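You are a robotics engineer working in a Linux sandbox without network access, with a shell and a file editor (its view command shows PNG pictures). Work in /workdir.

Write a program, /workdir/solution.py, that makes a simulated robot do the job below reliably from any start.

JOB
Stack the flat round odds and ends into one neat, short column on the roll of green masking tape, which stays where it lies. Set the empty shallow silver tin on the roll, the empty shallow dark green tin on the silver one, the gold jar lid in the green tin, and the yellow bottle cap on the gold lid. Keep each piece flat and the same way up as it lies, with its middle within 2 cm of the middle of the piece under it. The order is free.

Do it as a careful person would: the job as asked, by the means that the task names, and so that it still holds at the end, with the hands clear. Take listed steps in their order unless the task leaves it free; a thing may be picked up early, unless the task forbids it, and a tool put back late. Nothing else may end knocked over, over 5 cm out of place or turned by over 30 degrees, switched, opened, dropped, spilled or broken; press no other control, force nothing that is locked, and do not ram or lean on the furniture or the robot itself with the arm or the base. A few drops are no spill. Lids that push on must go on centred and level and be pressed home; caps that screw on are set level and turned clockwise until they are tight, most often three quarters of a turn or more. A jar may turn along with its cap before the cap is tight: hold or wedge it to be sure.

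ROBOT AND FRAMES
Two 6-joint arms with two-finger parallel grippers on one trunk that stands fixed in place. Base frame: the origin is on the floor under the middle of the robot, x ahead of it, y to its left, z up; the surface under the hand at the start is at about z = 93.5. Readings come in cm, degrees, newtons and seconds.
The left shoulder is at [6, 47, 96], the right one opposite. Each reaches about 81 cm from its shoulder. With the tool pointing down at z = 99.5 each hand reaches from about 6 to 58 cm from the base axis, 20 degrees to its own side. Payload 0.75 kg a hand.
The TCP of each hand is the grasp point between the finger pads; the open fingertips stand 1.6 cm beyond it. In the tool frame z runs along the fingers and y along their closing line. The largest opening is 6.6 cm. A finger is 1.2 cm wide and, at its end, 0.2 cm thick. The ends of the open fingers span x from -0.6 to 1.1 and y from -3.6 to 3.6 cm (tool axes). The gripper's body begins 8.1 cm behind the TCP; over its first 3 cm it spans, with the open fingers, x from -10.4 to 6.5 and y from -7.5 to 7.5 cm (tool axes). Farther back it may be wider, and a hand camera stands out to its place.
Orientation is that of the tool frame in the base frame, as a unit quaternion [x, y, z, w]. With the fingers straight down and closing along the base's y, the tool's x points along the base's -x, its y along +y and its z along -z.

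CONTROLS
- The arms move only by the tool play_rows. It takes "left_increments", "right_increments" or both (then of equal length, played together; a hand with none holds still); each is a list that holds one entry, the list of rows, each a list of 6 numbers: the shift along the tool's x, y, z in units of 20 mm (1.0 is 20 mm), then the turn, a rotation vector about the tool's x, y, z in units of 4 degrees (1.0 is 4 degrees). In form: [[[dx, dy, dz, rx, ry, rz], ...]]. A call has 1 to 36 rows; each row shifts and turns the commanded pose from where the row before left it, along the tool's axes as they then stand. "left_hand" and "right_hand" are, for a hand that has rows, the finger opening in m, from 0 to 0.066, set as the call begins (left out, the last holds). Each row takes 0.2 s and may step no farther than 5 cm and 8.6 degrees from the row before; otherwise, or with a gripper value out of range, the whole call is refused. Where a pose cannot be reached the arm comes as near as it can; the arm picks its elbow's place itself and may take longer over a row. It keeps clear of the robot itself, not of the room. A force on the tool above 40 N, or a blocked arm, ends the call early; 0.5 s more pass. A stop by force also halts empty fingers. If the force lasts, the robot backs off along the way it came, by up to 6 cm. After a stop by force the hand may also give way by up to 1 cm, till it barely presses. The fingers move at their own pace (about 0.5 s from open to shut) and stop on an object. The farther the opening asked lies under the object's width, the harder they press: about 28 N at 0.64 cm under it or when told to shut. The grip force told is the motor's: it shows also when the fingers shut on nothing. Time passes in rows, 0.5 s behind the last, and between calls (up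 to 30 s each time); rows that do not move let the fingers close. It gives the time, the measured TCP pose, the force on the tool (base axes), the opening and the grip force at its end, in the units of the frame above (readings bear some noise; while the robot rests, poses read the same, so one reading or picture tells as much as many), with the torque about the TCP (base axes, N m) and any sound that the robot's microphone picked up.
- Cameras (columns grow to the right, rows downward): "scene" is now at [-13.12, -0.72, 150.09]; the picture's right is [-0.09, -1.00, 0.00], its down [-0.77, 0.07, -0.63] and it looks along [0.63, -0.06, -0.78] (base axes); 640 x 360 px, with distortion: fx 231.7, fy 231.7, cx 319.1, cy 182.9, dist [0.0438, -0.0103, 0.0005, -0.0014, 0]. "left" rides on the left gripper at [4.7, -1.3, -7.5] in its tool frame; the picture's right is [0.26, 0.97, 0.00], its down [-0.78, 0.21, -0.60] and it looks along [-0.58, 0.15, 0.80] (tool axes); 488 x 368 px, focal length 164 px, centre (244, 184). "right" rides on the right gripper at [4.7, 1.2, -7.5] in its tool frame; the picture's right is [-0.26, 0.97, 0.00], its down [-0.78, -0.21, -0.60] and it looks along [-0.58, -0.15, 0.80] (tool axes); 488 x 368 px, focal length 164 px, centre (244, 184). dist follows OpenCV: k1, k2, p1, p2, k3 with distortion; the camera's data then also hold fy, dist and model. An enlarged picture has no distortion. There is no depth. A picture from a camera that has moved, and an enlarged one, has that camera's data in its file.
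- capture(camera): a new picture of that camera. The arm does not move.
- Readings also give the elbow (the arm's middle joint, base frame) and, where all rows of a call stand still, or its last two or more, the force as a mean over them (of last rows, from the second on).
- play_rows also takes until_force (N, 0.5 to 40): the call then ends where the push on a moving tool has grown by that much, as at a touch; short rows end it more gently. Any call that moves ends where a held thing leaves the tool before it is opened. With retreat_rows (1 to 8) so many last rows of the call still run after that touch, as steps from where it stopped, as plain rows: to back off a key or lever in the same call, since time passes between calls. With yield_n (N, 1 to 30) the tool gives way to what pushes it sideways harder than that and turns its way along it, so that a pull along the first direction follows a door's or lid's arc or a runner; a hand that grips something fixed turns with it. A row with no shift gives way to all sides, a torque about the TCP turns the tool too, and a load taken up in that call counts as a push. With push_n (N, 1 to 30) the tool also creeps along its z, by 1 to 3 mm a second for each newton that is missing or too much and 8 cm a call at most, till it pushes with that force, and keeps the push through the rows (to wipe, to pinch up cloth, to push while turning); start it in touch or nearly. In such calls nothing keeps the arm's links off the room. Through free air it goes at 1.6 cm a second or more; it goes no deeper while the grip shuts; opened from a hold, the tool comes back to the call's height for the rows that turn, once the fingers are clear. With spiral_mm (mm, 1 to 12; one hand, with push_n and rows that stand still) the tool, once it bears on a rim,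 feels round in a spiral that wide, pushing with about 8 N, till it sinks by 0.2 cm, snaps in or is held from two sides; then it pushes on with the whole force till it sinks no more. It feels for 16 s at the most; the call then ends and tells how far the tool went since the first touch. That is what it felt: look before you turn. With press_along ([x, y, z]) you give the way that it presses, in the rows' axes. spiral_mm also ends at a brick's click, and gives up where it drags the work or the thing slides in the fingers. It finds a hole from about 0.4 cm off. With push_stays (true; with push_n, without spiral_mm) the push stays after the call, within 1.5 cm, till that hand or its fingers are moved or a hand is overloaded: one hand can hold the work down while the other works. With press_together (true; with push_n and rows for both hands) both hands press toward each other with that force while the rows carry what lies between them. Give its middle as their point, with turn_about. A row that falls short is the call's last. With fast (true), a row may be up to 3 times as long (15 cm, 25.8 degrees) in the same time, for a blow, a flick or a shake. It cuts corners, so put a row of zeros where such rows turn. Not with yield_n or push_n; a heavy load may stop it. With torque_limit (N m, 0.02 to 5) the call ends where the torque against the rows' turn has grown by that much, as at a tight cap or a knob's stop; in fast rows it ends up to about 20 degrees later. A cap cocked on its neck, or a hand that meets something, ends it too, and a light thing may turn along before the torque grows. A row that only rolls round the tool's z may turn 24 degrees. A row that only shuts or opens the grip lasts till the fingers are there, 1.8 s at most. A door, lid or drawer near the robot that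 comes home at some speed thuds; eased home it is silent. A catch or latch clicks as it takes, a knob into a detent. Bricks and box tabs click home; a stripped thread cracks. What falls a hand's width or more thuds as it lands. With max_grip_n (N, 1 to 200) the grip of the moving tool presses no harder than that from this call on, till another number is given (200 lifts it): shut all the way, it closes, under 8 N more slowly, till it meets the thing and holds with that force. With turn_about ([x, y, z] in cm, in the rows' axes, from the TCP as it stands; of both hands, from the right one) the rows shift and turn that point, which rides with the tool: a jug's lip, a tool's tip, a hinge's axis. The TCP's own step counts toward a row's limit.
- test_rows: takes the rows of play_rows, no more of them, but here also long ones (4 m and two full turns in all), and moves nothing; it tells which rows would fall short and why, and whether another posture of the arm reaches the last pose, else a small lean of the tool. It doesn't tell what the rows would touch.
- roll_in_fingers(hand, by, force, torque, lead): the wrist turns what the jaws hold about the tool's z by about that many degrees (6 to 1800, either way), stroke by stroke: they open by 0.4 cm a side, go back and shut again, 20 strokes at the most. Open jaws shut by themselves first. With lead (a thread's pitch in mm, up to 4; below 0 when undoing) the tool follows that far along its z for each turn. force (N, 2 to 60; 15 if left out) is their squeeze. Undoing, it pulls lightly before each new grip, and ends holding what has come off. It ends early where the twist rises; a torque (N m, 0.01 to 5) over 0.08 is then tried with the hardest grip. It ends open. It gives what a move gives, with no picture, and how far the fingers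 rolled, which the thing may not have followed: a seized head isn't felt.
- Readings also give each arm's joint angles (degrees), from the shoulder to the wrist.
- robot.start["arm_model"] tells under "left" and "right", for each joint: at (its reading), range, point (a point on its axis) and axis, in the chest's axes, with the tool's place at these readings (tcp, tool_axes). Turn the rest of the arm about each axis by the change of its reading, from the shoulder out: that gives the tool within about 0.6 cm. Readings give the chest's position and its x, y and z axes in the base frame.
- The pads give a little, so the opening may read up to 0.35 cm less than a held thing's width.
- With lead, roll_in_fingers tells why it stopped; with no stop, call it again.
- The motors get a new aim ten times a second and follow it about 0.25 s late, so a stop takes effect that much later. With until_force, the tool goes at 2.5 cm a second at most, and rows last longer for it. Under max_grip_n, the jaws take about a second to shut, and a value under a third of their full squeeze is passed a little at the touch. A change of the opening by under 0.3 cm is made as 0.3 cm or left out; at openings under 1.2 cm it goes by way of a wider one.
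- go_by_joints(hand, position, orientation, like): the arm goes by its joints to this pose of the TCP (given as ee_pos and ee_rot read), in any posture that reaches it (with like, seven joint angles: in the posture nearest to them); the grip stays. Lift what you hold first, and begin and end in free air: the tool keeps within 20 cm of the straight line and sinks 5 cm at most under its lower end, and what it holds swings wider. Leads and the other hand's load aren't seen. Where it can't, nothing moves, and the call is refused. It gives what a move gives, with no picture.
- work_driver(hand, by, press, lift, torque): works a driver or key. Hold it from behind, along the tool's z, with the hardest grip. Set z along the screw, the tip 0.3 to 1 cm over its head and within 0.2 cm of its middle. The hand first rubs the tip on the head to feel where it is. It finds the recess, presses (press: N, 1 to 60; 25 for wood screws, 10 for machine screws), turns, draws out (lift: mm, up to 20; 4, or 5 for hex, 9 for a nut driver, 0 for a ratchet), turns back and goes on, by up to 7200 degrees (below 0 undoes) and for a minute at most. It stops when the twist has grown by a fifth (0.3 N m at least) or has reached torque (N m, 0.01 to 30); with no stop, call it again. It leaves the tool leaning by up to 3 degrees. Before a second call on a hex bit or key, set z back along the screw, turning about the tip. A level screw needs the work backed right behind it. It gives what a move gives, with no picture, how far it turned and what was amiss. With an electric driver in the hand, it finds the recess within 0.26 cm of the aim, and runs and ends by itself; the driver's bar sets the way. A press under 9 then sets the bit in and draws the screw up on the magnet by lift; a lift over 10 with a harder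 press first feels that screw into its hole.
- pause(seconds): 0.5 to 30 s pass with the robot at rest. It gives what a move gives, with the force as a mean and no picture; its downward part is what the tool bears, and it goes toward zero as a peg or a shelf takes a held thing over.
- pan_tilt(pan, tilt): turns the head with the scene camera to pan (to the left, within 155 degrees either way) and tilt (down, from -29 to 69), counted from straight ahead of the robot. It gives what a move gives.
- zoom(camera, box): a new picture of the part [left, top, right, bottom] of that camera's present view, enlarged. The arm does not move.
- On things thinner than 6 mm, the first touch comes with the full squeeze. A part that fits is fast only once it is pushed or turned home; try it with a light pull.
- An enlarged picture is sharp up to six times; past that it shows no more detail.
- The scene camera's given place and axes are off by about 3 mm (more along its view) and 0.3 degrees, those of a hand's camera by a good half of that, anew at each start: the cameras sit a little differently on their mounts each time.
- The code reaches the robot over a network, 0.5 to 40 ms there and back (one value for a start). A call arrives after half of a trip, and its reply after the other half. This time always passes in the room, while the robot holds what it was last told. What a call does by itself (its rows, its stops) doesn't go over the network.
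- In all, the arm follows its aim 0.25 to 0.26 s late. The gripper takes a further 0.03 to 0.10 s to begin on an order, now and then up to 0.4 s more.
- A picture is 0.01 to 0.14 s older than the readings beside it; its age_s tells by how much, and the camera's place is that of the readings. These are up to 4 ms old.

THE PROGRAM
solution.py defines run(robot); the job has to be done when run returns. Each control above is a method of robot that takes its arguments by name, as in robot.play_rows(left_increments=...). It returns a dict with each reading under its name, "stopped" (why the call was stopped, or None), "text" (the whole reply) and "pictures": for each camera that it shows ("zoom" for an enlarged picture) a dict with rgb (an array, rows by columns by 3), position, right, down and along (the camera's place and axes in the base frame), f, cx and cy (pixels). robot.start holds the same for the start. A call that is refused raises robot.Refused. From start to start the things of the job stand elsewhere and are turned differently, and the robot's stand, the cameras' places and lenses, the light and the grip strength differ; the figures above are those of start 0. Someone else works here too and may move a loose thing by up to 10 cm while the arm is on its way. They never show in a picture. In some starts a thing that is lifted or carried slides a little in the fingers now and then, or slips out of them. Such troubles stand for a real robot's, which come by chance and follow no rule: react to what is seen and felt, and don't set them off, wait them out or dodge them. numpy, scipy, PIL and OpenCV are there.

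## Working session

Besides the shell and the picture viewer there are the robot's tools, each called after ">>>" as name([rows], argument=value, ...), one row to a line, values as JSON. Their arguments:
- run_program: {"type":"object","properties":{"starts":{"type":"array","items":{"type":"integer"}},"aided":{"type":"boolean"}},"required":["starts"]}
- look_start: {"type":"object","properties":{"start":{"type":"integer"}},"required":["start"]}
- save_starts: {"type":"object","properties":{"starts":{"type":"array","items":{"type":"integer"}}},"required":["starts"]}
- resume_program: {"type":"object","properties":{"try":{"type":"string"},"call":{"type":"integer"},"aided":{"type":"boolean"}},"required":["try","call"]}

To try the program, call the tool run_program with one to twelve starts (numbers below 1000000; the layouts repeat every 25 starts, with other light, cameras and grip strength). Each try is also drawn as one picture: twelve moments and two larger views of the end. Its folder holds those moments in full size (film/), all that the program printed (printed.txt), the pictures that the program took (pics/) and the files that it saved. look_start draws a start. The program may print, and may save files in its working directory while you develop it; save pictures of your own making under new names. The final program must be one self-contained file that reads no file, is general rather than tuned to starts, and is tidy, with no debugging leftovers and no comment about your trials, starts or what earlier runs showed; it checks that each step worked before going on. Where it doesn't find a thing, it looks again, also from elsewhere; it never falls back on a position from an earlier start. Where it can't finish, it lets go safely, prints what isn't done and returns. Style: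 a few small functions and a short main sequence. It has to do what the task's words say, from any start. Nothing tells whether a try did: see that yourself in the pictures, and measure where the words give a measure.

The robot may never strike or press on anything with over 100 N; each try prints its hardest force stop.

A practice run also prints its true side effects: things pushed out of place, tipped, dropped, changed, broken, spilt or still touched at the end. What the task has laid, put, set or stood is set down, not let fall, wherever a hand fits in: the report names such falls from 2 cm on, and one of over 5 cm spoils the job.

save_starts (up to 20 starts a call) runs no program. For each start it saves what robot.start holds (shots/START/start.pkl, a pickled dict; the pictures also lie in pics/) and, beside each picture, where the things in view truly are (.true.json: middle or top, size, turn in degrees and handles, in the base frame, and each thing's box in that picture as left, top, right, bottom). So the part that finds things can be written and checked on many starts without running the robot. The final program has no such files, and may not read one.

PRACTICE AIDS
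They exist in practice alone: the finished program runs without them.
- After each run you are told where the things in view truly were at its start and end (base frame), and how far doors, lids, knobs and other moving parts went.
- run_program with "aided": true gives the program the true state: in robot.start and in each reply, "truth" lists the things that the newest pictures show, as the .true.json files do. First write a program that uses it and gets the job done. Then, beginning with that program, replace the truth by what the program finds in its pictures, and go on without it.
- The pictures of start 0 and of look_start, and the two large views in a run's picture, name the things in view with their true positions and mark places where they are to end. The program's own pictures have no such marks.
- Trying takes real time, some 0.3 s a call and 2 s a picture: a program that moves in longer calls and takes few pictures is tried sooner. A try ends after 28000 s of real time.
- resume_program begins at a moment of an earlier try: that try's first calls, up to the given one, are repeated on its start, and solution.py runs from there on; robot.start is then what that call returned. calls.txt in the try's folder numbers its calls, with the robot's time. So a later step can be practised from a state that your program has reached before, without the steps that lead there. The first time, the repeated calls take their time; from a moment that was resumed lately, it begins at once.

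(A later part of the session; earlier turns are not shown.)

```bash
cd /workdir && sed -n 330,760p core.py
```

```text
    return pose if agreement > FOUND else None


def free_room(view, things):
    """A map of the distance to the bench's edge or to anything on it other than the given things."""
    image = bench_tints(view)
    busy = cv2.GaussianBlur(np.linalg.norm(view.grain, axis=2), (0, 0), 2.5) > 0.3
    bare = ((abs(image) < (0.4, 0.06, 0.08)).all(2) & ~busy).astype(np.uint8)
    for name, pose in things.items():
        rim = (KINDS[name].radius + 1.2) * circle(24)
        hull = view.project(apply(pose, np.vstack([rim, rim + KINDS[name].height * UP])))
        cv2.fillConvexPoly(bare, cv2.convexHull(hull.astype(np.int32)), 1)
    bare = cv2.morphologyEx(sample(bare, view.project(map_grid(TABLE))), cv2.MORPH_CLOSE, np.ones((11, 11)))
    return cv2.distanceTransform(np.pad(bare, 1), cv2.DIST_L2, 5)[1:-1, 1:-1] * MAP_STEP


def map_value(image, points):
    cells = ((points[..., :2] - [MAP_X[0], MAP_Y[0]]) / MAP_STEP).round().astype(int)
    cells = np.clip(cells, 0, np.array(image.shape) - 1)
    return image[cells[..., 0], cells[..., 1]]


class Head:
    def __init__(self, robot):
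        self.robot, self.wide = robot, None

    def turn(self, pan):
        self.robot.pan_tilt(pan=pan, tilt=46)
        self.robot.pause(seconds=0.5)
        self.wide = View(self.robot.capture(camera="scene")["pictures"]["scene"])

    def zoom(self, pixel, half_angle):
        size = np.array(self.wide.mask.shape[::-1])
        half = np.minimum(self.wide.focal * np.tan(np.radians(half_angle)) * size / size[0], size / 2)
        pixel = np.clip(pixel, half, size - half)
        box = [int(round(value)) for value in (*(pixel - half), *(pixel + half))]
        return View(self.robot.zoom(camera="scene", box=box)["pictures"]["zoom"])

    def overview(self):
        return self.zoom(self.wide.centre, 39)

    def close_up(self, point):
        return self.zoom(self.wide.project(point), 12)


def seat_of(name, pose):
    """Where the next piece belongs on this one."""
    return pose_of(pose[:3, 3] + KINDS[name].seat * UP)


def fit_column(view, known, count):
    """The first count pieces fitted as a column, and how much of the picture that explains.

    A piece that bears another shows little of itself, so it is first sought where it was known to be.
    """
    column = {"tape": known["tape"]}
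    for below, name in zip(COLUMN, COLUMN[1:count]):
        column[name] = pose_of(known.get(name, seat_of(below, column[below]))[:3, 3])
    for index, name in reversed(list(enumerate(column))):
        above = {key: column[key] for key in COLUMN[index + 1:count]}
        turn = (3, 3, 0) if 0 < index == count - 1 else 0
        for shift in (0.15, 0.8) if above else (0.8,):
            pose, agreement = fit_piece(view, name, column[name], above, (shift, shift, 0), turn)
            if agreement > FOUND:
                break
        if agreement < (SEEN if above else FOUND):
            return {}, 0.0
        column[name] = pose
    return column, (view.support(*view.outline(column, {})) - FOUND).sum()


class Scene:
    """What the head camera last saw: the pieces' poses, which of them are stacked, and the free room."""

    def __init__(self, head):
        self.head, self.things, self.stacked, self.room = head, {}, [], None
        self.handled = set()

    def survey(self):
        for pan in (0, 20, -20):
            self.head.turn(pan)
            self.read(self.head.overview())
            if self.done() == len(COLUMN) or COLUMN[self.done()] in self.things:
                return
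        raise Retry(f"the {COLUMN[self.done()]} is not to be seen")

    def read(self, view):
        self.things = self.read_column(view)
        self.stacked = list(self.things)
        for name in COLUMN[max(len(self.stacked), 1):]:
            guesses = [guess for guess in candidates(view, name, TABLE)
                       if all(offset(guess, pose) > KINDS[key].radius for key, pose in self.things.items())]
            pose = find(view, name, guesses, self.things)
            if pose is not None:
                self.things[name] = pose
        self.room = free_room(view, self.things)

    def read_column(self, view):
        known = {name: self.things[name] for name in self.stacked if name in self.things}
        earlier = [known["tape"]] if known else []
        tape = find(view, "tape", earlier + candidates(view, "tape", TABLE), {})
        if tape is None:
            return {}
        if not known or offset(tape, known["tape"]) > 0.5:
            known = {"tape": tape}
        close, fits = self.head.close_up(tape[:3, 3] + 3.5 * UP), []
        for count, top in enumerate(COLUMN, 1):
            if top == "tape" or top in self.handled:
                column, score = fit_column(close, known, count)
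                if column and (top == "tape" or has_colour(view, top, column[top])):
                    fits.append((score, column))
        return max(fits, key=lambda fit: fit[0], default=(0, {}))[1]

    def has_moved(self, name):
        """Whether the head camera now sees the piece somewhere beside its place."""
        place, others = self.things[name], {key: pose for key, pose in self.things.items() if key != name}
        close = self.head.close_up(place[:3, 3])
        if close.agreement(name, place, others) > SEEN:
            return False
        pose, agreement = fit_piece(close, name, place, others, (2.0, 2.0, 0), 0)
        return agreement > FOUND and offset(pose, place) > 0.7

    def done(self):
        """How many pieces, from the tape up, lie flat and centred."""
        for count, (below, name) in enumerate(zip(self.stacked, self.stacked[1:]), 1):
            limit = NEAT if name == self.stacked[-1] else CENTRED
            if offset(self.things[name], self.things[below]) > limit or tilt(self.things[name]) > FLAT:
                return count
        return len(self.stacked)


# ---------------------------------------------------------------- the arms

class Arm:
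    def __init__(self, robot, side):
        self.robot, self.side, self.state = robot, side, robot.start
        model = robot.start["arm_model"][side]
        shoulder, elbow, wrist = np.array(model["point"])[[1, 3, 5]]
        self.shoulder = shoulder + robot.start["chest position"]
        self.span = np.linalg.norm(elbow - shoulder) + np.linalg.norm(wrist - elbow)
        self.hand = np.linalg.norm(model["tcp"] - wrist)
        self.aim = self.reading()       # the commanded pose
        self.error = np.eye(4)          # the true tool pose, seen from the one that is read
        self.mount = np.linalg.inv(self.aim) @ camera_pose(robot.start["pictures"][side])
        self.mount_support = 0.0
        self.held, self.in_hand, self.taken_at = None, None, None
        self.parked = False

    def reading(self):
        rotation = Rotation.from_quat(self.state[f"{self.side}_ee_rot"]).as_matrix()
        return pose_of(self.state[f"{self.side}_ee_pos"], rotation)

    def pose(self):
        return self.reading() @ self.error

    def opening(self):
        return self.state[f"{self.side}_grip_width"]

    def holds(self):
        return self.held is not None and self.opening() > 0.1

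    def reach(self, pose):
        """From the shoulder to the wrist."""
        return pose[:3, 3] - self.hand * pose[:3, 2] - self.shoulder

    def stretch(self, pose):
        """How many cm the arm lacks to being straight at this pose."""
        return self.span - np.linalg.norm(self.reach(pose))

    def lifts(self, pose):
        """The angles by which the shoulder and the elbow hold the hand up at this pose."""
        bend = np.arccos(min(1 - self.stretch(pose) / self.span, 1))
        return np.degrees([np.arcsin(unit(self.reach(pose))[2]) + bend, -2 * bend])

    def pitched(self, pose, angle, pivot):
        """The pose turned upward in the arm's plane."""
        axis = unit(np.cross(self.reach(pose), UP))
        return motion(np.concatenate([np.zeros(3), np.radians(angle) * axis]), pivot) @ pose

    def play(self, rows, **options):
        for first in range(0, len(rows), 36):
            self.state = self.robot.play_rows(**{f"{self.side}_increments": [rows[first:first + 36]]}, **options)
            if self.state["stopped"]:
                self.aim = self.reading()
                raise Retry(f"the {self.side} arm stopped: {self.state['stopped']}")

    def steer(self, aims, pace):
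        """Lead the commanded pose through the aims, pace cm a row, and let the arm settle."""
        rows = []
        for aim in aims:
            shift = aim[:3, 3] - self.aim[:3, 3]
            turn = Rotation.from_matrix(self.aim[:3, :3].T @ aim[:3, :3]).as_rotvec()
            count = int(max(np.linalg.norm(shift) / pace, np.degrees(np.linalg.norm(turn)) / 5)) + 1
            for row in range(count):
                axes = self.aim[:3, :3] @ Rotation.from_rotvec(turn * row / count).as_matrix()
                rows.append([*(shift @ axes / count / 2), *(np.degrees(turn) / count / 4)])
            self.aim = aim
        self.parked = False
        self.play(rows + [[0.0] * 6] * 3)

    def travel(self, *goals, pace=2.0):
        """Through the goals, or up to the shoulder's slack above them; those out of reach are drawn in."""
        aims = [goal @ np.linalg.inv(self.error) for goal in goals]
        for aim in aims:
            while self.stretch(aim) < 1.2:
                aim[:3, 3] -= 0.2 * unit(self.reach(aim) * [1, 1, 0])
        self.steer([self.pitched(aim, SLACK, self.shoulder) for aim in aims], pace)

    def nudge(self, goal):
        """Move the command by what the hand lacks to the goal.

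        A shoulder or elbow that is asked to rise sticks in its friction, which lets the hand sink.
        So the tool's pitch gives a little wherever that spares them from rising.
        """
        now = self.pose()
        aim = pose_of(self.aim[:3, 3] + goal[:3, 3] - now[:3, 3], goal[:3, :3] @ now[:3, :3].T @ self.aim[:3, :3])
        options = [(angle, self.pitched(aim, angle, aim[:3, 3])) for angle in np.linspace(-4, 4, 81)]
        costs = [0.05 * abs(angle) + np.clip(self.lifts(option) - self.lifts(self.aim), 0, None) @ [1, 0.3]
                 for angle, option in options]
        self.steer([options[np.argmin(costs)][1]], 0.5)

    def sink_to(self, goal):
        """Close in on the goal from above until the hand is within a millimetre or two of it."""
        for _ in range(4):
            miss = goal[:3, 3] - self.pose()[:3, 3]
            if np.linalg.norm(miss[:2]) < 0.18 and miss[2] > -0.13:
                break
            self.nudge(raised(goal, -max(miss[2], 0)))

    def touch_down(self, goal):
        """Lower the hand a little past the goal, then take back what it presses with."""
        self.nudge(raised(goal, -0.15))
        self.steer([raised(self.aim, max(self.pose()[2, 3] - goal[2, 3] + 0.15, 0))], 0.5)

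    def cross_to(self, goal, level):
        """Up to the level, across and on to the goal, leaving the shoulder ready to go down."""
        now = self.pose()
        self.travel(raised(now, max(level - now[2, 3], 0)), raised(goal, max(level - goal[2, 3], 0)), goal)
        slack = self.aim[2, 3] - self.reading()[2, 3] - 0.7
        if slack > 0.3:
            angle = np.degrees(slack / np.linalg.norm(goal[:3, 3] - self.shoulder))
            self.steer([self.pitched(self.aim, -angle, self.shoulder)], 0.7)

    def set_fingers(self, opening, force=200):
        self.play([[0.0] * 6] * 5, max_grip_n=force, **{f"{self.side}_hand": min(opening, 6.6) / 100})

    def park(self):
        if self.parked:
            return
        home = pose_of(self.shoulder + [24, 0, 22], tool_axes(0, 0))
        now = self.pose()
        if now[2, 3] < CLEAR - 1:
            self.travel(raised(now, CLEAR - now[2, 3]), pace=1.5)
        self.state = self.robot.go_by_joints(hand=self.side, position=home[:3, 3].tolist(),
                                             orientation=Rotation.from_matrix(home[:3, :3]).as_quat().tolist())
        self.aim, self.parked = home, True

    def snapshot(self):
        """The hand camera's view in tool axes, with the fingers masked."""
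        view = View(self.robot.capture(camera=self.side)["pictures"][self.side])
        view.pose = self.mount
        if self.held is None:
            self.calibrate(view)
        for part in both_fingers(FINGER_BLADE, self.opening()) + both_fingers(FINGER_ROOT, self.opening()):
            cv2.fillConvexPoly(view.mask, cv2.convexHull(view.project(part).astype(np.int32)), 1)
        view.mask = cv2.dilate(view.mask, np.ones((7, 7)))
        return view

    def calibrate(self, view):
        """Find the camera's place on the hand from the fingers' edges; the clearest picture counts."""
        lines = np.vstack(both_fingers(FINGER_EDGES, self.opening()))
        counts = [20, 24, 5] * 2
        points = np.vstack([np.linspace(a, b, count) for (a, b), count in zip(lines, counts)])
        tangents = np.repeat(unit(lines[:, 1] - lines[:, 0]), counts, axis=0)
        move = search(view, lambda move: (apply(move, points), tangents), np.zeros(3), 0.25, 0)
        support = view.support(apply(move, points), tangents).mean()
        if support > self.mount_support:
            self.mount = view.pose = np.linalg.inv(move) @ self.mount
            self.mount_support = support

    def look(self, things, rough=False):
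        """Correct the held piece's place in the fingers, and the hand's pose by the things in view."""
        view, carried = self.snapshot(), {}
        if self.held:
            self.in_hand, agreement = fit_piece(view, self.held, self.in_hand, {}, 0.4, 6)
            if agreement < SEEN:
                raise Retry(f"the {self.held} is not in the fingers")
            carried = {self.held: self.pose() @ self.in_hand}
        view.pose = self.pose() @ self.mount
        move = search(view, lambda move: view.outline({name: move @ pose for name, pose in things.items()}, carried),
                      self.pose()[:3, 3], *((0.7, 3.5) if rough else (0.25, 1.2)))
        error = np.linalg.inv(self.reading()) @ np.linalg.inv(move) @ self.pose()
        seen = max(view.agreement(name, move @ pose, carried) for name, pose in things.items())
        if seen > FOUND and np.linalg.norm(error[:3, 3]) < MISREAD:
            self.error = error
        view.pose = self.pose() @ self.mount
        return view

    def carried(self):
        return {self.held: self.pose() @ self.in_hand} if self.held else {}


# ---------------------------------------------------------------- planning

Plan = namedtuple("Plan", "cost arm take put goal")


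def grip_pose(name, piece, yaw, pitch, side):
    """The tool pose that takes a tin by its wall on one side, or another piece across its middle."""
    kind, axes = KINDS[name], tool_axes(yaw, pitch)
    position = side * (kind.radius - 0.03) * axes[:, 1] - axes @ PINCH
    position[2] = kind.tips - (axes @ TIP_CORNER)[2]
    lean = Rotation.align_vectors([piece[:3, 2]], [UP])[0].as_matrix()
    return pose_of(piece[:3, 3], lean) @ pose_of(position, axes)


def hand_points(opening):
    blade = np.vstack([np.linspace(FINGER_BLADE[a], FINGER_BLADE[b], 6) for a, b in ((1, 5), (2, 4), (0, 6), (3, 7))])
    body = [(x, y, -8.1) for x in (-3.5, 0, 3.5) for y in np.linspace(-7.5, 7.5, 7)]
    camera = [(x, y, z) for x, z in ((5.3, -7.0), (6.6, -8.6)) for y in (-2.3, 0, 2.3)]
    return np.vstack([*both_fingers(np.vstack([blade, FINGER_ROOT]), opening), body, camera])


def clearance(points, things):
    gaps = [np.maximum(np.linalg.norm(points[:, :2] - pose[:2, 3], axis=1) - KINDS[name].radius,
                       points[:, 2] - pose[2, 3] - KINDS[name].height).min() for name, pose in things.items()]
    return min(gaps, default=np.inf)


def best_grip(arm, name, piece, pitch, side, obstacles, room):
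    """The cost and tool pose of the best heading for the hand at this piece."""
    heading = np.degrees(np.arctan2(*(piece[:2, 3] - arm.shoulder[:2])[::-1]))
    shape, best = hand_points(KINDS[name].opening), (np.inf, None)
    for swing in range(-90, 91, 10):
        pose = grip_pose(name, piece, heading + swing, pitch, side)
        stretch = arm.stretch(raised(pose, 3))
        if stretch < 1.0:
            continue
        points = apply(pose, shape)
        gap = clearance(points, obstacles)
        cramped = np.clip(1.5 - map_value(room, points[points[:, 2] < TABLE + 6]), 0, None).sum()
        cost = (abs(swing) / 6 + 4 * max(3.5 - stretch, 0) ** 2 + 5 * max(2.5 - gap, 0) ** 2
                + 100 * (gap < 0.4) + min(cramped, 20))
        best = min(best, (cost, pose), key=lambda option: option[0])
    return best


def plan_move(arms, name, piece, goal, scene):
    """The best way for one arm to take the piece to the goal, or None."""
    others = {key: pose for key, pose in scene.things.items() if key != name}
    at_piece, at_goal = ({key: pose for key, pose in others.items() if offset(pose, place) > 2.5}
                         for place in (piece, goal))
    plans = []
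    for arm in arms:
        for pitch in range(0, 46, 5):
            for side in (-1, 1) if name in TINS else (0,):
                take_cost, take = best_grip(arm, name, piece, pitch, side, at_piece, scene.room)
                put_cost, put = best_grip(arm, name, goal, pitch, side, at_goal, scene.room)
                if take is not None and put is not None:
                    far_side = 5 * (take[0, 3] > piece[0, 3] and side != 0)
                    plans.append(Plan(take_cost + put_cost + far_side + ((pitch - 10) / 7) ** 2, arm, take, put, goal))
    return min(plans, key=lambda plan: plan.cost, default=None)


def plan_relay(arms, name, goal, scene):
    """A move to a bare spot of the bench from which the piece can go on to the goal, or None."""
    piece, spots = scene.things[name], map_grid(TABLE)[::10, ::10].reshape(-1, 3)
    gaps = map_value(scene.room, spots)
    for key, pose in scene.things.items():
        gaps = np.minimum(gaps, np.linalg.norm(spots[:, :2] - pose[:2, 3], axis=1) - KINDS[key].radius)
    gaps -= KINDS[name].radius
    farthest = np.max([np.linalg.norm(spots - arm.shoulder, axis=1) for arm in arms], axis=0)
    plans = []
    for index in np.argsort(farthest + 3 * np.clip(4 - gaps, 0, None) + 1000 * (gaps < 1))[:4]:
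        spot = pose_of(spots[index])
        there, onward = plan_move(arms, name, piece, spot, scene), plan_move(arms, name, spot, goal, scene)
        if gaps[index] >= 1 and there and onward:
            plans.append(there._replace(cost=there.cost + onward.cost + 20))
    return min(plans, key=lambda plan: plan.cost, default=None)


def plan_step(arms, scene):
    """The piece to move next and how: onto the column, or off it if a piece under it lies wrong."""
    done = scene.done()
    name = COLUMN[max(done, len(scene.stacked) - 1)]
    goal = seat_of(COLUMN[done - 1], scene.things[COLUMN[done - 1]])
    direct = plan_move(arms, name, scene.things[name], goal, scene) if name == COLUMN[done] else None
    plans = [direct] if direct and direct.cost < 60 else [direct, plan_relay(arms, name, goal, scene)]
    if not any(plans):
        raise Retry(f"no arm can take the {name} to the column")
    return name, min(filter(None, plans), key=lambda plan: plan.cost)


# ---------------------------------------------------------------- taking and putting

def take(arm, name, grip, scene):
    kind, things = KINDS[name], scene.things
    arm.set_fingers(kind.opening)
    above = kind.height - kind.tips
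    arm.cross_to(raised(grip, above + 2.0), CLEAR)
    if scene.has_moved(name):
        raise Retry(f"the {name} has been moved")
    for stage, height in enumerate((above + 1.6, above + 0.6, 0.35, 0.0)):
        view = arm.look(things, rough=stage == 0)
        others = {key: pose for key, pose in things.items() if key != name}
        piece, agreement = fit_piece(view, name, things[name], others, (0.2, 0.2, 0), 0)
        if agreement < SEEN:
            raise Retry(f"the {name} is not where it was")
        grip = pose_of(piece[:3, 3] - things[name][:3, 3]) @ grip
        things[name] = piece
        arm.sink_to(raised(grip, height))
    arm.in_hand = np.linalg.inv(arm.pose()) @ things.pop(name)
    arm.held, arm.taken_at = name, (arm.pose(), arm.error)
    arm.set_fingers(0, kind.squeeze)
    if not arm.holds():
        raise Retry(f"the fingers missed the {name}")
    arm.travel(raised(arm.pose(), 1.5), pace=0.7)
    arm.look(things)


def release_pose(arm, put, goal):
    """The tool pose near put that holds the piece level at the goal."""
    level = Rotation.align_vectors([UP], [put[:3, :3] @ arm.in_hand[:3, 2]])[0].as_matrix()
    axes = level @ put[:3, :3]
    return pose_of(goal[:3, 3] - axes @ arm.in_hand[:3, 3], axes)


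def highest_between(name, start, goal, scene):
    """The highest top that the piece passes over on its way."""
    path, radius = np.linspace(start[:3, 3], goal[:3, 3], 40), KINDS[name].radius
    tops = [pose[2, 3] + KINDS[key].height for key, pose in scene.things.items()
```

```bash
cd /workdir && cat tail.py && cat short.sh && cat t9.py
```

```text
# ======== development logging
import pickle as _pk, time as _tm, traceback as _tb
np.set_printoptions(precision=2, suppress=True, linewidth=220)
_L = open('dev.txt', 'w'); _REC = []; _S = {}
def _log(*a): print(*a, file=_L, flush=True)
def _rv(P): return np.degrees(Rotation.from_matrix(P[:3, :3]).as_rotvec())
def _short(n): return n.split()[0] if 'tin' in n else n.split()[-1]
def _truth(r):
    o = {}
    for t in r.get('truth') or []:
        n = {'tin of key leads': 'silver', 'masking tape': 'tape', 'green tin': 'green'}.get(t['name'])
        if t['name'] == 'lid': n = 'lid' if max(t['size']) > 4.5 else 'cap'
        if n: o[n] = (t['centre'], t['tilt'])
    return o
def _draw(view, things, sc=2):
    im = cv2.resize(np.ascontiguousarray(view.rgb[..., ::-1]), None, fx=sc, fy=sc, interpolation=cv2.INTER_CUBIC)
    if things:
        P, T = view.outline(things, {})
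        for q, s in zip(view.project(P) * sc, view.support(P, T)):
            cv2.circle(im, (int(q[0]), int(q[1])), 1, (255, 0, 0) if s > .3 else (0, 0, 255), -1)
    return im
class _Spy:
    def __init__(s, r): s._r = r; s.n = 0; s.start = r.start; s.Refused = r.Refused; s.truth = {}; s.pic = None
    def __getattr__(s, k):
        f = getattr(s._r, k)
        def g(**kw):
            r = f(**kw); s.n += 1
            if 'truth' in r: s.truth = _truth(r)
            if r.get('pictures'): s.pic = list(r['pictures'].values())[0]
            if r.get('stopped'): _log('  STOP', s.n, r['stopped'], r['text'][:200].replace('\n', ' | '))
            if 'sound' in r.get('text', '') or 'heard' in r.get('text', ''): _log('  SOUND', s.n, [l for l in r['text'].split('\n') if 'sound' in l or 'heard' in l])
            return r
        return g
def _wrap(owner, name):
    def deco(w):
        f = owner[name] if isinstance(owner, dict) else getattr(owner, name)
        h = lambda *a, **k: w(f, *a, **k)
        if isinstance(owner, dict): owner[name] = h
        else: setattr(owner, name, h)
    return deco
@_wrap(Arm, 'look')
def _(f, arm, things, *a, **k):
    rec = dict(kind='look', side=arm.side, state={x: y for x, y in arm.state.items() if x.startswith(arm.side)}, error=arm.error.copy(), mount=arm.mount.copy(), held=arm.held, in_hand=arm.in_hand, things=dict(things), a=a, k=k)
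    try: v = f(arm, things, *a, **k)
    finally: rec.update(n=_S['r'].n, pic=_S['r'].pic, truth=_S['r'].truth); _REC.append(rec)
    al = {**things, **arm.carried()}
    ag = {_short(n): round(float(v.agreement(n, p, al)), 2) for n, p in al.items()}
    held = ''
    if arm.held:
        c = arm.carried()[arm.held]
        held = f"HELD {c[:3,3]} tilt {tilt(c):.1f} inhand {arm.in_hand[:3,3]} {arm.in_hand[:3,2]} w {arm.opening()} true {_S['r'].truth.get(_short(arm.held), '')}"
    _log(f"  look#{_S['r'].n} E {arm.error[:3,3]} {_rv(arm.error)} m {arm.mount[:3,3]} {arm.mount_support:.2f}", {n: x for n, x in ag.items() if x}, held)
    cv2.imwrite(f"d{_S['r'].n:03d}.jpg", _draw(v, al))
    return v
@_wrap(Arm, 'nudge')
def _(f, arm, goal, *a, **k):
    m = goal[:3, 3] - arm.pose()[:3, 3]; f(arm, goal, *a, **k); P = arm.pose()
    _log(f"    nudge#{_S['r'].n} {m} -> err {P[:3,3]-goal[:3,3]} {_rv(P @ np.linalg.inv(goal))} lag {arm.reading()[:3,3]-arm.aim[:3,3]} F {arm.state[arm.side+'_wrist_force']}")
@_wrap(Arm, 'set_fingers')
def _(f, arm, *a, **k):
    p = arm.pose()[:3, 3]; f(arm, *a, **k)
    _log(f"  fingers#{_S['r'].n} {np.array(a)} -> {arm.opening()} {arm.state[arm.side+'_grip_force']} moved {arm.pose()[:3,3]-p}")
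@_wrap(Head, 'zoom')
def _(f, head, *a, **k):
    v = f(head, *a, **k); _S.setdefault('views', []).append((_S['r'].n, v)); _REC.append(dict(kind='zoom', n=_S['r'].n, pic=_S['r'].pic, truth=_S['r'].truth, a=a)); return v
@_wrap(Scene, 'read')
def _(f, sc, *a, **k):
    _S['views'] = _S['views'][-1:]; _REC[-1]['before'] = dict(sc.things)
    r = f(sc, *a, **k)
    _log(f"survey#{_S['r'].n} stacked {len(sc.stacked)} done {sc.done()}", ' '.join(f"{_short(n)} {p[:3,3]} t{tilt(p):.0f} {max(v.agreement(n,p,sc.things) for _, v in _S['views']):.2f}" for n, p in sc.things.items()))
    if _S['r'].truth: _log('   truth', _S['r'].truth)
    for n, v in _S['views']: cv2.imwrite(f"d{n:03d}.jpg", _draw(v, sc.things))
    return r
@_wrap(globals(), 'plan_step')
def _(f, *a, **k):
    name, p = f(*a, **k)
    e = lambda P: np.array([np.degrees(np.arctan2(-P[0, 1], P[1, 1])), np.degrees(np.arccos(-P[2, 2]))])
    _log(f"PLAN {name} {p.arm.side} cost {p.cost:.0f} take {p.take[:3,3]} {e(p.take)} put {p.put[:3,3]} {e(p.put)} goal {p.goal[:3,3]}")
    return name, p
@_wrap(Arm, 'travel')
def _(f, arm, *g, **k):
    f(arm, *g, **k); _log(f"  travel#{_S['r'].n} goal {g[-1][:3,3]} err {arm.pose()[:3,3]-g[-1][:3,3]} lag {arm.reading()[:3,3]-arm.aim[:3,3]} stretch {arm.stretch(arm.aim):.1f}")
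@_wrap(globals(), 'has_colour')
def _(f, view, name, pose):
    kind = KINDS[name]
    deck = np.vstack([share * kind.radius * circle(16) for share in (0.2, 0.4, 0.6)]) + kind.deck * UP
    tint = np.median(sample(bench_tints(view), view.project(apply(pose, deck))[None])[0], axis=0)
    r = f(view, name, pose); _log('   colour', name, r, tint, np.array([colour_miss(k, tint) for k in COLUMN[1:]])); return r
@_wrap(Scene, 'has_moved')
def _(f, sc, name):
    r = f(sc, name); v = _S['views'][-1][1]; _REC[-1]['kind'] = 'check'
    _log('  has_moved', r, round(v.agreement(name, sc.things[name], sc.things), 2)); cv2.imwrite(f"d{_S['r'].n:03d}.jpg", _draw(v, sc.things)); return r
@_wrap(Retry, '__init__')
def _(f, s, *a): _log('RETRY', *a); f(s, *a)
_run = run
def run(robot):
    _S['r'] = _Spy(robot); t = _tm.process_time()
    try: _run(_S['r'])
    except BaseException: _log(_tb.format_exc()); raise
    finally:
        _log('cpu', round(_tm.process_time() - t)); _pk.dump(_REC, open('rec.pkl', 'wb'))
#!/bin/bash
# compact view of a dev log
sed -E 's/ m \[[^]]*\] [0-9.]+//; s/ F \[[^]]*\]//; s/\[ +/[/g; s/ +\]/]/g; s/ +/ /g; s/'"'"'//g; s/inhand \[[^]]*\] \[[^]]*\] //' "$1"
"""replay surveys offline and compare with the truth"""
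import pickle, sys, numpy as np
from core import *
np.set_printoptions(precision=2, suppress=True, linewidth=200)
N = dict(zip(COLUMN, ['tape', 'silver', 'green', 'lid', 'cap']))
class H:
    def close_up(s, p): return View(s.next)
for d in sys.argv[1:]:
    R = [r for r in pickle.load(open(d + '/rec.pkl', 'rb')) if r['kind'] == 'zoom']
    h = H(); sc = Scene(h); sc.handled = set(COLUMN); out = []
    for r, c in zip(R, R[1:]):
        if r['a'][1] < 30 or c['a'][1] > 30: continue
        h.next = c['pic']; sc.read(View(r['pic'])); T = r['truth']
        if not T: out.append(f"{len(sc.stacked)}/{sc.done()}/{len(sc.things)}"); continue
        off = sc.things['tape'][:2, 3] - T['tape'][0][:2]
        n = 1 + sum(T[k][0][2] > 96 for k in T)
        err = max(np.linalg.norm(p[:2, 3] - off - T[N[k]][0][:2]) for k, p in sc.things.items() if N[k] in T and k in sc.stacked)
        out.append(f"{len(sc.stacked)}/{n}/{len(sc.things)} e{err:.2f} t{max(tilt(p) for p in sc.things.values()):.0f}")
    print(d, ' | '.join(out))
```

```bash
cd /workdir && sed -n 755,830p core.py; ls runs; ./short.sh runs/011_start14/dev.txt | sed -n 1,140p
```

```text
def highest_between(name, start, goal, scene):
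    """The highest top that the piece passes over on its way."""
    path, radius = np.linspace(start[:3, 3], goal[:3, 3], 40), KINDS[name].radius
    tops = [pose[2, 3] + KINDS[key].height for key, pose in scene.things.items()
            if np.linalg.norm(path[:, :2] - pose[:2, 3], axis=1).min() < radius + KINDS[key].radius + 2.5]
    cluttered = map_value(scene.room, path[5:-5]).min() < radius - 0.5
    return max(tops + [TABLE + 9 * cluttered])


def put_down(arm, put, goal, scene):
    name, things = arm.held, scene.things
    beneath = [key for key, pose in things.items() if offset(pose, goal) < 2.5]
    rim = max([things[key][2, 3] + KINDS[key].height for key in beneath], default=TABLE) - goal[2, 3]
    hover = raised(release_pose(arm, put, goal), rim + 1.6)
    climb = highest_between(name, arm.carried()[name], goal, scene) - goal[2, 3] - rim
    arm.cross_to(hover, hover[2, 3] + climb)
    for stage, height in enumerate((rim + 1.3, *([rim + 0.5] if rim > 0.3 else []), 0.5)):
        view = arm.look(things, rough=stage == 0)
        blockers = {**things, **arm.carried()}
        if stage == 0 and beneath and max(view.agreement(key, things[key], blockers) for key in beneath) < SEEN:
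            raise Retry("the column is not where it was")
        arm.sink_to(raised(release_pose(arm, put, goal), height))
    arm.look(things)
    arm.touch_down(release_pose(arm, put, goal))
    let_go(arm)


def let_go(arm):
    arm.set_fingers(arm.opening() + (0.5 if arm.held == "jar lid" else 1.6))
    arm.held = None
    arm.travel(raised(arm.pose(), 2.5), pace=0.7)


def withdraw(arm):
    """Set whatever the hand still holds back where it came from, and park the arm."""
    if arm.holds():
        grip, arm.error = arm.taken_at
        arm.cross_to(raised(grip, 2.0), max(arm.pose()[2, 3], grip[2, 3]) + 1.5)
        arm.sink_to(raised(grip, 0.6))
        arm.touch_down(grip)
        let_go(arm)
    arm.held = None
    arm.park()


def run(robot):
    arms = [Arm(robot, side) for side in ("left", "right")]
    scene = Scene(Head(robot))
    for _ in range(10):
        try:
            for arm in arms:
                withdraw(arm)
            scene.survey()
            if scene.done() == len(COLUMN):
                print("The column is complete.")
                return
            name, plan = plan_step(arms, scene)
            scene.handled.add(name)
            take(plan.arm, name, plan.take, scene)
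            put_down(plan.arm, plan.put, plan.goal, scene)
        except (Retry, robot.Refused) as trouble:
            print("Looking again:", trouble)
    for arm in arms:
        withdraw(arm)
    print("Not done:", ", ".join(COLUMN[scene.done():]))
003_start0
004_start0
004_start11
004_start21
004_start4
005_start4
006_start4
007_start4
007_start6
008_start6
009_start4
009_start6
010_start0
010_start17
010_start3
010_start7
010_start8
010_start9
011_start1
011_start10
011_start11
011_start12
011_start13
011_start14
011_start2
011_start5
survey#7 stacked 1 done 1 tape [47.48 15.05 93.5] t0 0.73 silver [45.47 35.47 93.5] t0 0.65 green [38.15 -12.51 93.5] t0 0.75 lid [38.34 23.07 93.5] t0 0.74 cap [38.35 7. 93.5] t0 0.76
 truth {silver: ([45.1, 35.4, 94.5], 0), tape: ([47.0, 15.0, 94.7], 0), green: ([37.8, -12.4, 94.5], 0), lid: ([38.0, 23.0, 94.2], 0), cap: ([38.0, 7.0, 94.1], 0)}
PLAN silver tin left cost 0 take [44.37 31.34 95.96] [-16.3 10.] put [44.96 11.61 98.46] [-37.61 10.] goal [47.48 15.05 96.]
 fingers#8 [3.] -> 2.99 0.1 moved [-0.05 0.04 0.17]
 travel#9 goal [44.37 31.34 99.21] err [-0.35 0.12 2.49] lag [-0.1 0.01 -0.04] stretch 16.2
 has_moved False 0.35
 look#11 E [-0.18 0.14 -0.1] [-0.01 -0.21 -0.91] {tape: 0.74, silver: 0.51, lid: 0.58} 
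 nudge#12 [0.16 -0.21 -3.03] -> err [0.08 -0.02 -0.14] [-0.08 0.08 0.36] lag [-0.02 -0. -0.17]
 look#13 E [-0.21 0.19 -0.11] [0.31 -0.07 -0.79] {tape: 0.7, silver: 0.52, lid: 0.58} 
 nudge#14 [-0.13 -0.02 -0.87] -> err [0.03 0.03 -0.] [0.27 0.2 -0.12] lag [0. 0.03 -0.18]
 look#15 E [-0.21 0.19 -0.12] [0.47 -0.09 -0.88] {tape: 0.72, silver: 0.49, lid: 0.61} 
 nudge#16 [-0.03 -0.03 -1.5] -> err [-0.01 0.03 -0.03] [-0.17 0.04 0.03] lag [-0.01 0.06 -0.21]
 look#17 E [-0.19 0.21 -0.16] [0.66 0.01 -0.58] {tape: 0.33, silver: 0.48, lid: 0.59} 
 nudge#18 [0.05 -0.06 -0.36] -> err [-0. -0.04 0.02] [-0.02 -0.43 -0.15] lag [-0.01 0.02 -0.19]
 fingers#19 [0 200] -> 0.19 32.9 moved [-0.01 -0. -0.05]
 travel#20 goal [44.36 31.31 97.44] err [-0.33 0.18 0.61] lag [-0.19 0.12 -1.91] stretch 17.4
 look#21 E [-0.2 0.2 -0.16] [0.4 0.39 -0.79] {tape: 0.72, lid: 0.63, silver: 0.6} HELD [44.93 35.5 95.72] tilt 0.0 w 0.19 true ([44.6, 35.5, 96.6], 1)
 travel#22 goal [45.19 11.62 99.93] err [-0.43 0.39 2.56] lag [-0.18 0.16 -0.65] stretch 6.4
 look#23 E [-0.21 0.41 -0.09] [0.79 0.58 -0.13] {tape: 0.74, green: 0.7, cap: 0.67, silver: 0.56} HELD [47.16 15.44 100.23] tilt 3.6 w 0.19 true ([46.8, 15.5, 101.0], 3)
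 nudge#24 [0.38 -0.54 -3.1] -> err [0.09 -0.02 0.] [-0.37 -0.44 -0.51] lag [-0.09 0.14 -0.66]
 look#25 E [-0.15 0.4 -0.07] [0.56 0.09 -0.3] {tape: 0.73, green: 0.73, cap: 0.43, silver: 0.5} HELD [47.64 15.05 97.26] tilt 4.1 w 0.19 true ([47.2, 15.0, 98.0], 3)
 nudge#26 [0.01 -0.01 -0.6] -> err [-0.14 -0.14 0.13] [-1.6 -1.94 -0.01] lag [-0.23 -0. -0.51]
 nudge#27 [0.14 0.14 -0.13] -> err [0.05 -0.04 0.1] [-1.8 -2.12 0.2] lag [-0.18 -0.05 -0.41]
 look#28 E [-0.18 0.41 -0.08] [0.6 0.25 -0.26] {tape: 0.7, green: 0.73, cap: 0.42, silver: 0.55} HELD [47.76 15.04 96.51] tilt 3.8 w 0.19 true ([47.3, 15.0, 97.4], 0)
 nudge#29 [-0.19 -0.11 -0.76] -> err [0.21 0.09 0.36] [-2.67 -2.15 0.07] lag [0.03 0.04 -0.04]
 fingers#31 [1.79] -> 1.79 0.2 moved [0.01 0. 0.01]
 travel#32 goal [45.35 11.63 100.96] err [-0.24 0.14 0.58] lag [0.05 -0.13 -2.63] stretch 5.5
 travel#33 goal [45.11 11.77 106.5] err [-0.34 0.31 1.76] lag [0.2 -0.19 -1.43] stretch 3.1
 colour silver tin True [-0.43 -0.13 -0.15] [0.44 2.3 3.77 3.06]
survey#39 stacked 2 done 2 tape [47.44 15.04 93.5] t0 0.76 silver [47.59 15.08 96.] t1 0.58 green [38.14 -12.51 93.5] t0 0.73 lid [38.33 23.05 93.5] t0 0.74 cap [38.36 7.02 93.5] t0 0.75
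 truth {silver: ([47.2, 15.1, 97.0], 0), tape: ([47.0, 15.0, 94.7], 0), green: ([37.8, -12.4, 94.5], 0), lid: ([38.0, 23.0, 94.2], 0), cap: ([38.0, 7.0, 94.1], 0)}
PLAN green tin left cost 24 take [41.62 -9.97 95.99] [-61.63 40.] put [49.73 18.82 100.49] [-37.51 40.] goal [47.59 15.08 98.]
 fingers#40 [3.] -> 2.98 0.0 moved [-0.16 0.03 -0.1]
 travel#42 goal [41.62 -9.97 99.24] err [-0.1 0.37 3.15] lag [0.08 0.1 -0.95] stretch 3.4
 has_moved False 0.49
 look#44 E [0.06 0.35 0.11] [0.52 0.15 -0.03] {green: 0.78} 
 nudge#45 [0.17 -0.38 -3.24] -> err [-0.26 -0. 0.33] [-0.62 -0.36 -0.03] lag [-0.18 0.09 -0.61]
 nudge#46 [0.26 0. -0.33] -> err [-0.2 -0.05 -0.05] [-0.5 -0.31 -0.24] lag [-0.39 0.04 -0.65]
 nudge#47 [0.2 0.05 0.] -> err [-0.1 -0.01 -0.43] [-0.18 -0.2 -0.15] lag [-0.49 0.03 -1.08]
 look#48 E [0.05 0.4 0.06] [0.48 -0.15 0.03] {green: 0.74} 
 nudge#49 [0.07 -0.03 -0.58] -> err [0.15 0.12 0.07] [-0.28 -0.02 0.06] lag [-0.33 0.15 -1.01]
 nudge#50 [-0.15 -0.12 -0.07] -> err [0.18 0.09 0.06] [-0.45 -0.09 -0.] lag [-0.15 0.23 -0.94]
 nudge#51 [-0.18 -0.09 -0.06] -> err [0.03 -0.01 0.04] [-0.15 -0.52 0.08] lag [-0.12 0.22 -0.91]
 look#52 E [0.04 0.4 0.07] [0.4 -0.11 0.08] {green: 0.75} 
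 nudge#53 [-0.03 0.02 -1.54] -> err [-0.06 -0.14 0.24] [-0.26 -0.17 0.09] lag [-0.18 0.08 -0.66]
 nudge#54 [0.06 0.14 -0.24] -> err [-0.05 -0.07 -0.06] [-0.09 0.02 -0.48] lag [-0.23 0.01 -0.72]
 look#55 E [0.06 0.43 0.05] [0.52 -0.1 0.02] {green: 0.67} 
 nudge#56 [0.03 0.03 -0.29] -> err [0.18 0.12 0.02] [0.23 0.22 0.2] lag [-0.05 0.12 -0.7]
 nudge#57 [-0.18 -0.12 -0.02] -> err [0.07 0.09 -0.11] [0.4 0.29 0.27] lag [0.02 0.21 -0.81]
 fingers#58 [0 200] -> 0.37 33.2 moved [-0. -0.04 -0.02]
 travel#59 goal [41.69 -9.93 97.36] err [-0.2 0.3 0.08] lag [-0.09 0.12 -4.02] stretch 3.6
 look#60 E [0.06 0.43 0.05] [0.52 -0.1 0.02] {green: 0.64} HELD [38.13 -12.02 95.1] tilt 0.6 w 0.36 true ([37.7, -12.0, 96.1], 1)
 travel#61 goal [49.67 18.62 101.98] err [-0.11 0.22 1.2] lag [0.28 -0.03 -1.96] stretch 15.7
 look#63 E [-0.17 -0.01 -0.98] [-0.06 -0.37 2.] {tape: 0.54, silver: 0.63, green: 0.63} HELD [46.8 15.34 101.42] tilt 2.0 w 0.36 true ([47.1, 15.1, 101.7], 1)
 nudge#64 [0.78 -0.18 -2.23] -> err [-0.31 -0.16 0.57] [0.33 -0.61 -0.14] lag [-0.23 -0.09 -0.41]
 nudge#65 [0.31 0.16 -0.57] -> err [0.02 0.05 0.04] [-0.37 -0.07 0.2] lag [-0.22 -0.05 -0.37]
 look#66 E [-0.13 0.18 -1.15] [1.48 -0.24 0.97] {tape: 0.54, silver: 0.52, green: 0.67} HELD [47.47 15.36 99.63] tilt 1.4 w 0.36 true ([48.0, 14.9, 99.6], 2)
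 nudge#67 [0.11 -0.33 -1.03] -> err [0.2 0.16 0.56] [-0.57 -0.62 0.03] lag [-0.01 0.13 0.19]
 nudge#68 [-0.2 -0.16 -0.56] -> err [0.22 0.07 0.55] [-0.25 -0.83 0.05] lag [0.21 0.2 0.74]
 nudge#69 [-0.22 -0.07 -0.55] -> err [0.24 0.06 0.53] [-0.49 -0.83 0.37] lag [0.46 0.26 1.27]
 nudge#70 [-0.24 -0.06 -0.53] -> err [0.19 0. 0.53] [-0.54 -0.78 -0.19] lag [0.64 0.26 1.8]
 look#71 E [-0.07 0.24 -1.05] [1.67 -0.63 0.7] {tape: 0.54, silver: 0.46, green: 0.68} HELD [47.85 15.09 98.95] tilt 1.4 w 0.36 true ([48.3, 14.6, 99.1], 1)
 nudge#72 [-0.23 -0.04 -1.07] -> err [0.2 -0. 1.05] [-0.83 -0.89 0.37] lag [0.84 0.26 2.85]
 fingers#74 [1.96] -> 1.96 0.0 moved [-0.49 -0.25 -1.9]
 travel#75 goal [49.35 18.29 101.77] err [-0.31 0.19 0.64] lag [0.02 -0.03 -2.56] stretch 14.4
 travel#76 goal [49.03 18.48 106.5] err [-0.54 0.28 0.61] lag [0.03 -0.1 -2.56] stretch 12.5
survey#81 stacked 0 done 0 lid [38.36 23.07 93.5] t0 0.74 cap [38.38 7.03 93.5] t0 0.75
 truth {silver: ([45.6, 13.3, 97.0], 0), tape: ([46.8, 15.0, 94.7], 0), green: ([47.0, 14.4, 99.0], 0), lid: ([38.0, 23.0, 94.2], 0), cap: ([38.0, 7.0, 94.1], 0)}
survey#85 stacked 0 done 0 green [53.16 15.37 93.5] t0 0.43 lid [38.35 23.04 93.5] t0 0.74 cap [38.38 6.99 93.5] t0 0.77
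 truth {silver: ([45.6, 13.3, 97.0], 0), tape: ([46.8, 15.0, 94.7], 0), green: ([47.0, 14.4, 99.0], 0), lid: ([38.0, 23.0, 94.2], 0), cap: ([38.0, 7.0, 94.1], 0)}
survey#89 stacked 0 done 0 lid [38.36 23.08 93.5] t0 0.75 cap [38.4 7.01 93.5] t0 0.76
 truth {silver: ([45.6, 13.3, 97.0], 0), tape: ([46.8, 15.0, 94.7], 0), green: ([47.0, 14.4, 99.0], 0), lid: ([38.0, 23.0, 94.2], 0), cap: ([38.0, 7.0, 94.1], 0)}
RETRY the tape is not to be seen
survey#93 stacked 0 done 0 green [53.07 15.61 93.5] t0 0.42 lid [38.32 23.05 93.5] t0 0.75 cap [38.38 7. 93.5] t0 0.77
 truth {silver: ([45.6, 13.3, 97.0], 0), tape: ([46.8, 15.0, 94.7], 0), green: ([47.0, 14.4, 99.0], 0), lid: ([38.0, 23.0, 94.2], 0), cap: ([38.0, 7.0, 94.1], 0)}
survey#97 stacked 0 done 0 green [53.16 15.35 93.5] t0 0.45 lid [38.35 23.04 93.5] t0 0.74 cap [38.38 6.97 93.5] t0 0.76
 truth {silver: ([45.6, 13.3, 97.0], 0), tape: ([46.8, 15.0, 94.7], 0), green: ([47.0, 14.4, 99.0], 0), lid: ([38.0, 23.0, 94.2], 0), cap: ([38.0, 7.0, 94.1], 0)}
survey#101 stacked 0 done 0 lid [38.39 23.1 93.5] t0 0.73 cap [38.4 7.02 93.5] t0 0.77
 truth {silver: ([45.6, 13.3, 97.0], 0), tape: ([46.8, 15.0, 94.7], 0), green: ([47.0, 14.4, 99.0], 0), lid: ([38.0, 23.0, 94.2], 0), cap: ([38.0, 7.0, 94.1], 0)}
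RETRY the tape is not to be seen
survey#105 stacked 0 done 0 green [53.08 15.6 93.5] t0 0.43 lid [38.35 23.05 93.5] t0 0.74 cap [38.39 6.99 93.5] t0 0.78
 truth {silver: ([45.6, 13.3, 97.0], 0), tape: ([46.8, 15.0, 94.7], 0), green: ([47.0, 14.4, 99.0], 0), lid: ([38.0, 23.0, 94.2], 0), cap: ([38.0, 7.0, 94.1], 0)}
survey#109 stacked 0 done 0 green [53.2 15.37 93.5] t0 0.44 lid [38.36 23.05 93.5] t0 0.76 cap [38.4 7. 93.5] t0 0.75
 truth {silver: ([45.6, 13.3, 97.0], 0), tape: ([46.8, 15.0, 94.7], 0), green: ([47.0, 14.4, 99.0], 0), lid: ([38.0, 23.0, 94.2], 0), cap: ([38.0, 7.0, 94.1], 0)}
survey#113 stacked 0 done 0 lid [38.38 23.1 93.5] t0 0.75 cap [38.39 7.04 93.5] t0 0.77
 truth {silver: ([45.6, 13.3, 97.0], 0), tape: ([46.8, 15.0, 94.7], 0), green: ([47.0, 14.4, 99.0], 0), lid: ([38.0, 23.0, 94.2], 0), cap: ([38.0, 7.0, 94.1], 0)}
RETRY the tape is not to be seen
survey#117 stacked 0 done 0 lid [38.34 23.06 93.5] t0 0.74 cap [38.37 7.03 93.5] t0 0.75
 truth {silver: ([45.6, 13.3, 97.0], 0), tape: ([46.8, 15.0, 94.7], 0), green: ([47.0, 14.4, 99.0], 0), lid: ([38.0, 23.0, 94.2], 0), cap: ([38.0, 7.0, 94.1], 0)}
survey#121 stacked 0 done 0 green [53.18 15.42 93.5] t0 0.43 lid [38.34 23.04 93.5] t0 0.74 cap [38.38 6.99 93.5] t0 0.77
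 truth {silver: ([45.6, 13.3, 97.0], 0), tape: ([46.8, 15.0, 94.7], 0), green: ([47.0, 14.4, 99.0], 0), lid: ([38.0, 23.0, 94.2], 0), cap: ([38.0, 7.0, 94.1], 0)}
survey#125 stacked 0 done 0 green [53.16 15.98 93.5] t0 0.45 lid [38.35 23.08 93.5] t0 0.75 cap [38.39 7. 93.5] t0 0.77
 truth {silver: ([45.6, 13.3, 97.0], 0), tape: ([46.8, 15.0, 94.7], 0), green: ([47.0, 14.4, 99.0], 0), lid: ([38.0, 23.0, 94.2], 0), cap: ([38.0, 7.0, 94.1], 0)}
RETRY the tape is not to be seen
survey#129 stacked 0 done 0 lid [38.34 23.05 93.5] t0 0.75 cap [38.39 7.02 93.5] t0 0.77
 truth {silver: ([45.6, 13.3, 97.0], 0), tape: ([46.8, 15.0, 94.7], 0), green: ([47.0, 14.4, 99.0], 0), lid: ([38.0, 23.0, 94.2], 0), cap: ([38.0, 7.0, 94.1], 0)}
survey#133 stacked 0 done 0 lid [38.33 23.06 93.5] t0 0.76 cap [38.38 6.99 93.5] t0 0.76
 truth {silver: ([45.6, 13.3, 97.0], 0), tape: ([46.8, 15.0, 94.7], 0), green: ([47.0, 14.4, 99.0], 0), lid: ([38.0, 23.0, 94.2], 0), cap: ([38.0, 7.0, 94.1], 0)}
survey#137 stacked 0 done 0 green [52.01 15.8 93.5] t0 0.42 lid [38.37 23.09 93.5] t0 0.73 cap [38.41 7.02 93.5] t0 0.77
 truth {silver: ([45.6, 13.3, 97.0], 0), tape: ([46.8, 15.0, 94.7], 0), green: ([47.0, 14.4, 99.0], 0), lid: ([38.0, 23.0, 94.2], 0), cap: ([38.0, 7.0, 94.1], 0)}
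RETRY the tape is not to be seen
survey#141 stacked 0 done 0 lid [38.34 23.05 93.5] t0 0.76 cap [38.39 7.01 93.5] t0 0.77
 truth {silver: ([45.6, 13.3, 97.0], 0), tape: ([46.8, 15.0, 94.7], 0), green: ([47.0, 14.4, 99.0], 0), lid: ([38.0, 23.0, 94.2], 0), cap: ([38.0, 7.0, 94.1], 0)}
survey#145 stacked 0 done 0 lid [38.33 23.04 93.5] t0 0.75 cap [38.38 6.99 93.5] t0 0.78
 truth {silver: ([45.6, 13.3, 97.0], 0), tape: ([46.8, 15.0, 94.7], 0), green: ([47.0, 14.4, 99.0], 0), lid: ([38.0, 23.0, 94.2], 0), cap: ([38.0, 7.0, 94.1], 0)}
survey#149 stacked 0 done 0 lid [38.36 23.1 93.5] t0 0.74 cap [38.41 7.02 93.5] t0 0.75
 truth {silver: ([45.6, 13.3, 97.0], 0), tape: ([46.8, 15.0, 94.7], 0), green: ([47.0, 14.4, 99.0], 0), lid: ([38.0, 23.0, 94.2], 0), cap: ([38.0, 7.0, 94.1], 0)}
RETRY the tape is not to be seen
survey#153 stacked 0 done 0 green [53.08 15.57 93.5] t0 0.45 lid [38.35 23.05 93.5] t0 0.73 cap [38.4 7.01 93.5] t0 0.77
 truth {silver: ([45.6, 13.3, 97.0], 0), tape: ([46.8, 15.0, 94.7], 0), green: ([47.0, 14.4, 99.0], 0), lid: ([38.0, 23.0, 94.2], 0), cap: ([38.0, 7.0, 94.1], 0)}
survey#157 stacked 0 done 0 green [53.17 15.31 93.5] t0 0.44 lid [38.35 23.04 93.5] t0 0.72 cap [38.4 6.98 93.5] t0 0.76
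 truth {silver: ([45.6, 13.3, 97.0], 0), tape: ([46.8, 15.0, 94.7], 0), green: ([47.0, 14.4, 99.0], 0), lid: ([38.0, 23.0, 94.2], 0), cap: ([38.0, 7.0, 94.1], 0)}
survey#161 stacked 0 done 0 lid [38.38 23.11 93.5] t0 0.74 cap [38.4 7.03 93.5] t0 0.75
 truth {silver: ([45.6, 13.3, 97.0], 0), tape: ([46.8, 15.0, 94.7], 0), green: ([47.0, 14.4, 99.0], 0), lid: ([38.0, 23.0, 94.2], 0), cap: ([38.0, 7.0, 94.1], 0)}
RETRY the tape is not to be seen
survey#165 stacked 0 done 0 lid [38.34 23.06 93.5] t0 0.75 cap [38.4 7.01 93.5] t0 0.78
 truth {silver: ([45.6, 13.3, 97.0], 0), tape: ([46.8, 15.0, 94.7], 0), green: ([47.0, 14.4, 99.0], 0), lid: ([38.0, 23.0, 94.2], 0), cap: ([38.0, 7.0, 94.1], 0)}
survey#169 stacked 0 done 0 green [53.18 15.44 93.5] t0 0.43 lid [38.35 23.05 93.5] t0 0.75 cap [38.41 6.99 93.5] t0 0.76
 truth {silver: ([45.6, 13.3, 97.0], 0), tape: ([46.8, 15.0, 94.7], 0), green: ([47.0, 14.4, 99.0], 0), lid: ([38.0, 23.0, 94.2], 0), cap: ([38.0, 7.0, 94.1], 0)}
survey#173 stacked 0 done 0 lid [38.37 23.08 93.5] t0 0.74 cap [38.42 7.04 93.5] t0 0.77
 truth {silver: ([45.6, 13.3, 97.0], 0), tape: ([46.8, 15.0, 94.7], 0), green: ([47.0, 14.4, 99.0], 0), lid: ([38.0, 23.0, 94.2], 0), cap: ([38.0, 7.0, 94.1], 0)}
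RETRY the tape is not to be seen
cpu 22
```

```bash
cd /workdir && python3 mont.py view/m14.png 2 runs/011_start14/d063.jpg runs/011_start14/d066.jpg runs/011_start14/d071.jpg runs/011_start14/d081.jpg; ls runs/011_start14 | head -60; cat mont.py
```

```text
calls.txt
d006.jpg
d007.jpg
d010.jpg
d011.jpg
d013.jpg
d015.jpg
d017.jpg
d021.jpg
d023.jpg
d025.jpg
d028.jpg
d038.jpg
d039.jpg
d043.jpg
d044.jpg
d048.jpg
d052.jpg
d055.jpg
d060.jpg
d063.jpg
d066.jpg
d071.jpg
d081.jpg
d085.jpg
d089.jpg
d093.jpg
d097.jpg
d101.jpg
d105.jpg
d109.jpg
d113.jpg
d117.jpg
d121.jpg
d125.jpg
d129.jpg
d133.jpg
d137.jpg
d141.jpg
d145.jpg
d149.jpg
d153.jpg
d157.jpg
d161.jpg
d165.jpg
d169.jpg
d173.jpg
dev.txt
film
film.png
pics
printed.txt
rec.pkl
solution.py
import sys,cv2,numpy as np
def mont(ims,cols):
    h=max(i.shape[0] for i in ims);w=max(i.shape[1] for i in ims)
    rows=(len(ims)+cols-1)//cols
    o=np.zeros((rows*h,cols*w,3),np.uint8)
    for k,i in enumerate(ims):
        o[k//cols*h:k//cols*h+i.shape[0],k%cols*w:k%cols*w+i.shape[1]]=i
    return o
if __name__=='__main__':
    out=sys.argv[1];cols=int(sys.argv[2])
    ims=[]
    for f in sys.argv[3:]:
        i=cv2.imread(f);cv2.putText(i,f[-34:],(3,12),0,0.4,(255,255,255),1);ims.append(i)
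    cv2.imwrite(out,mont(ims,cols))
```

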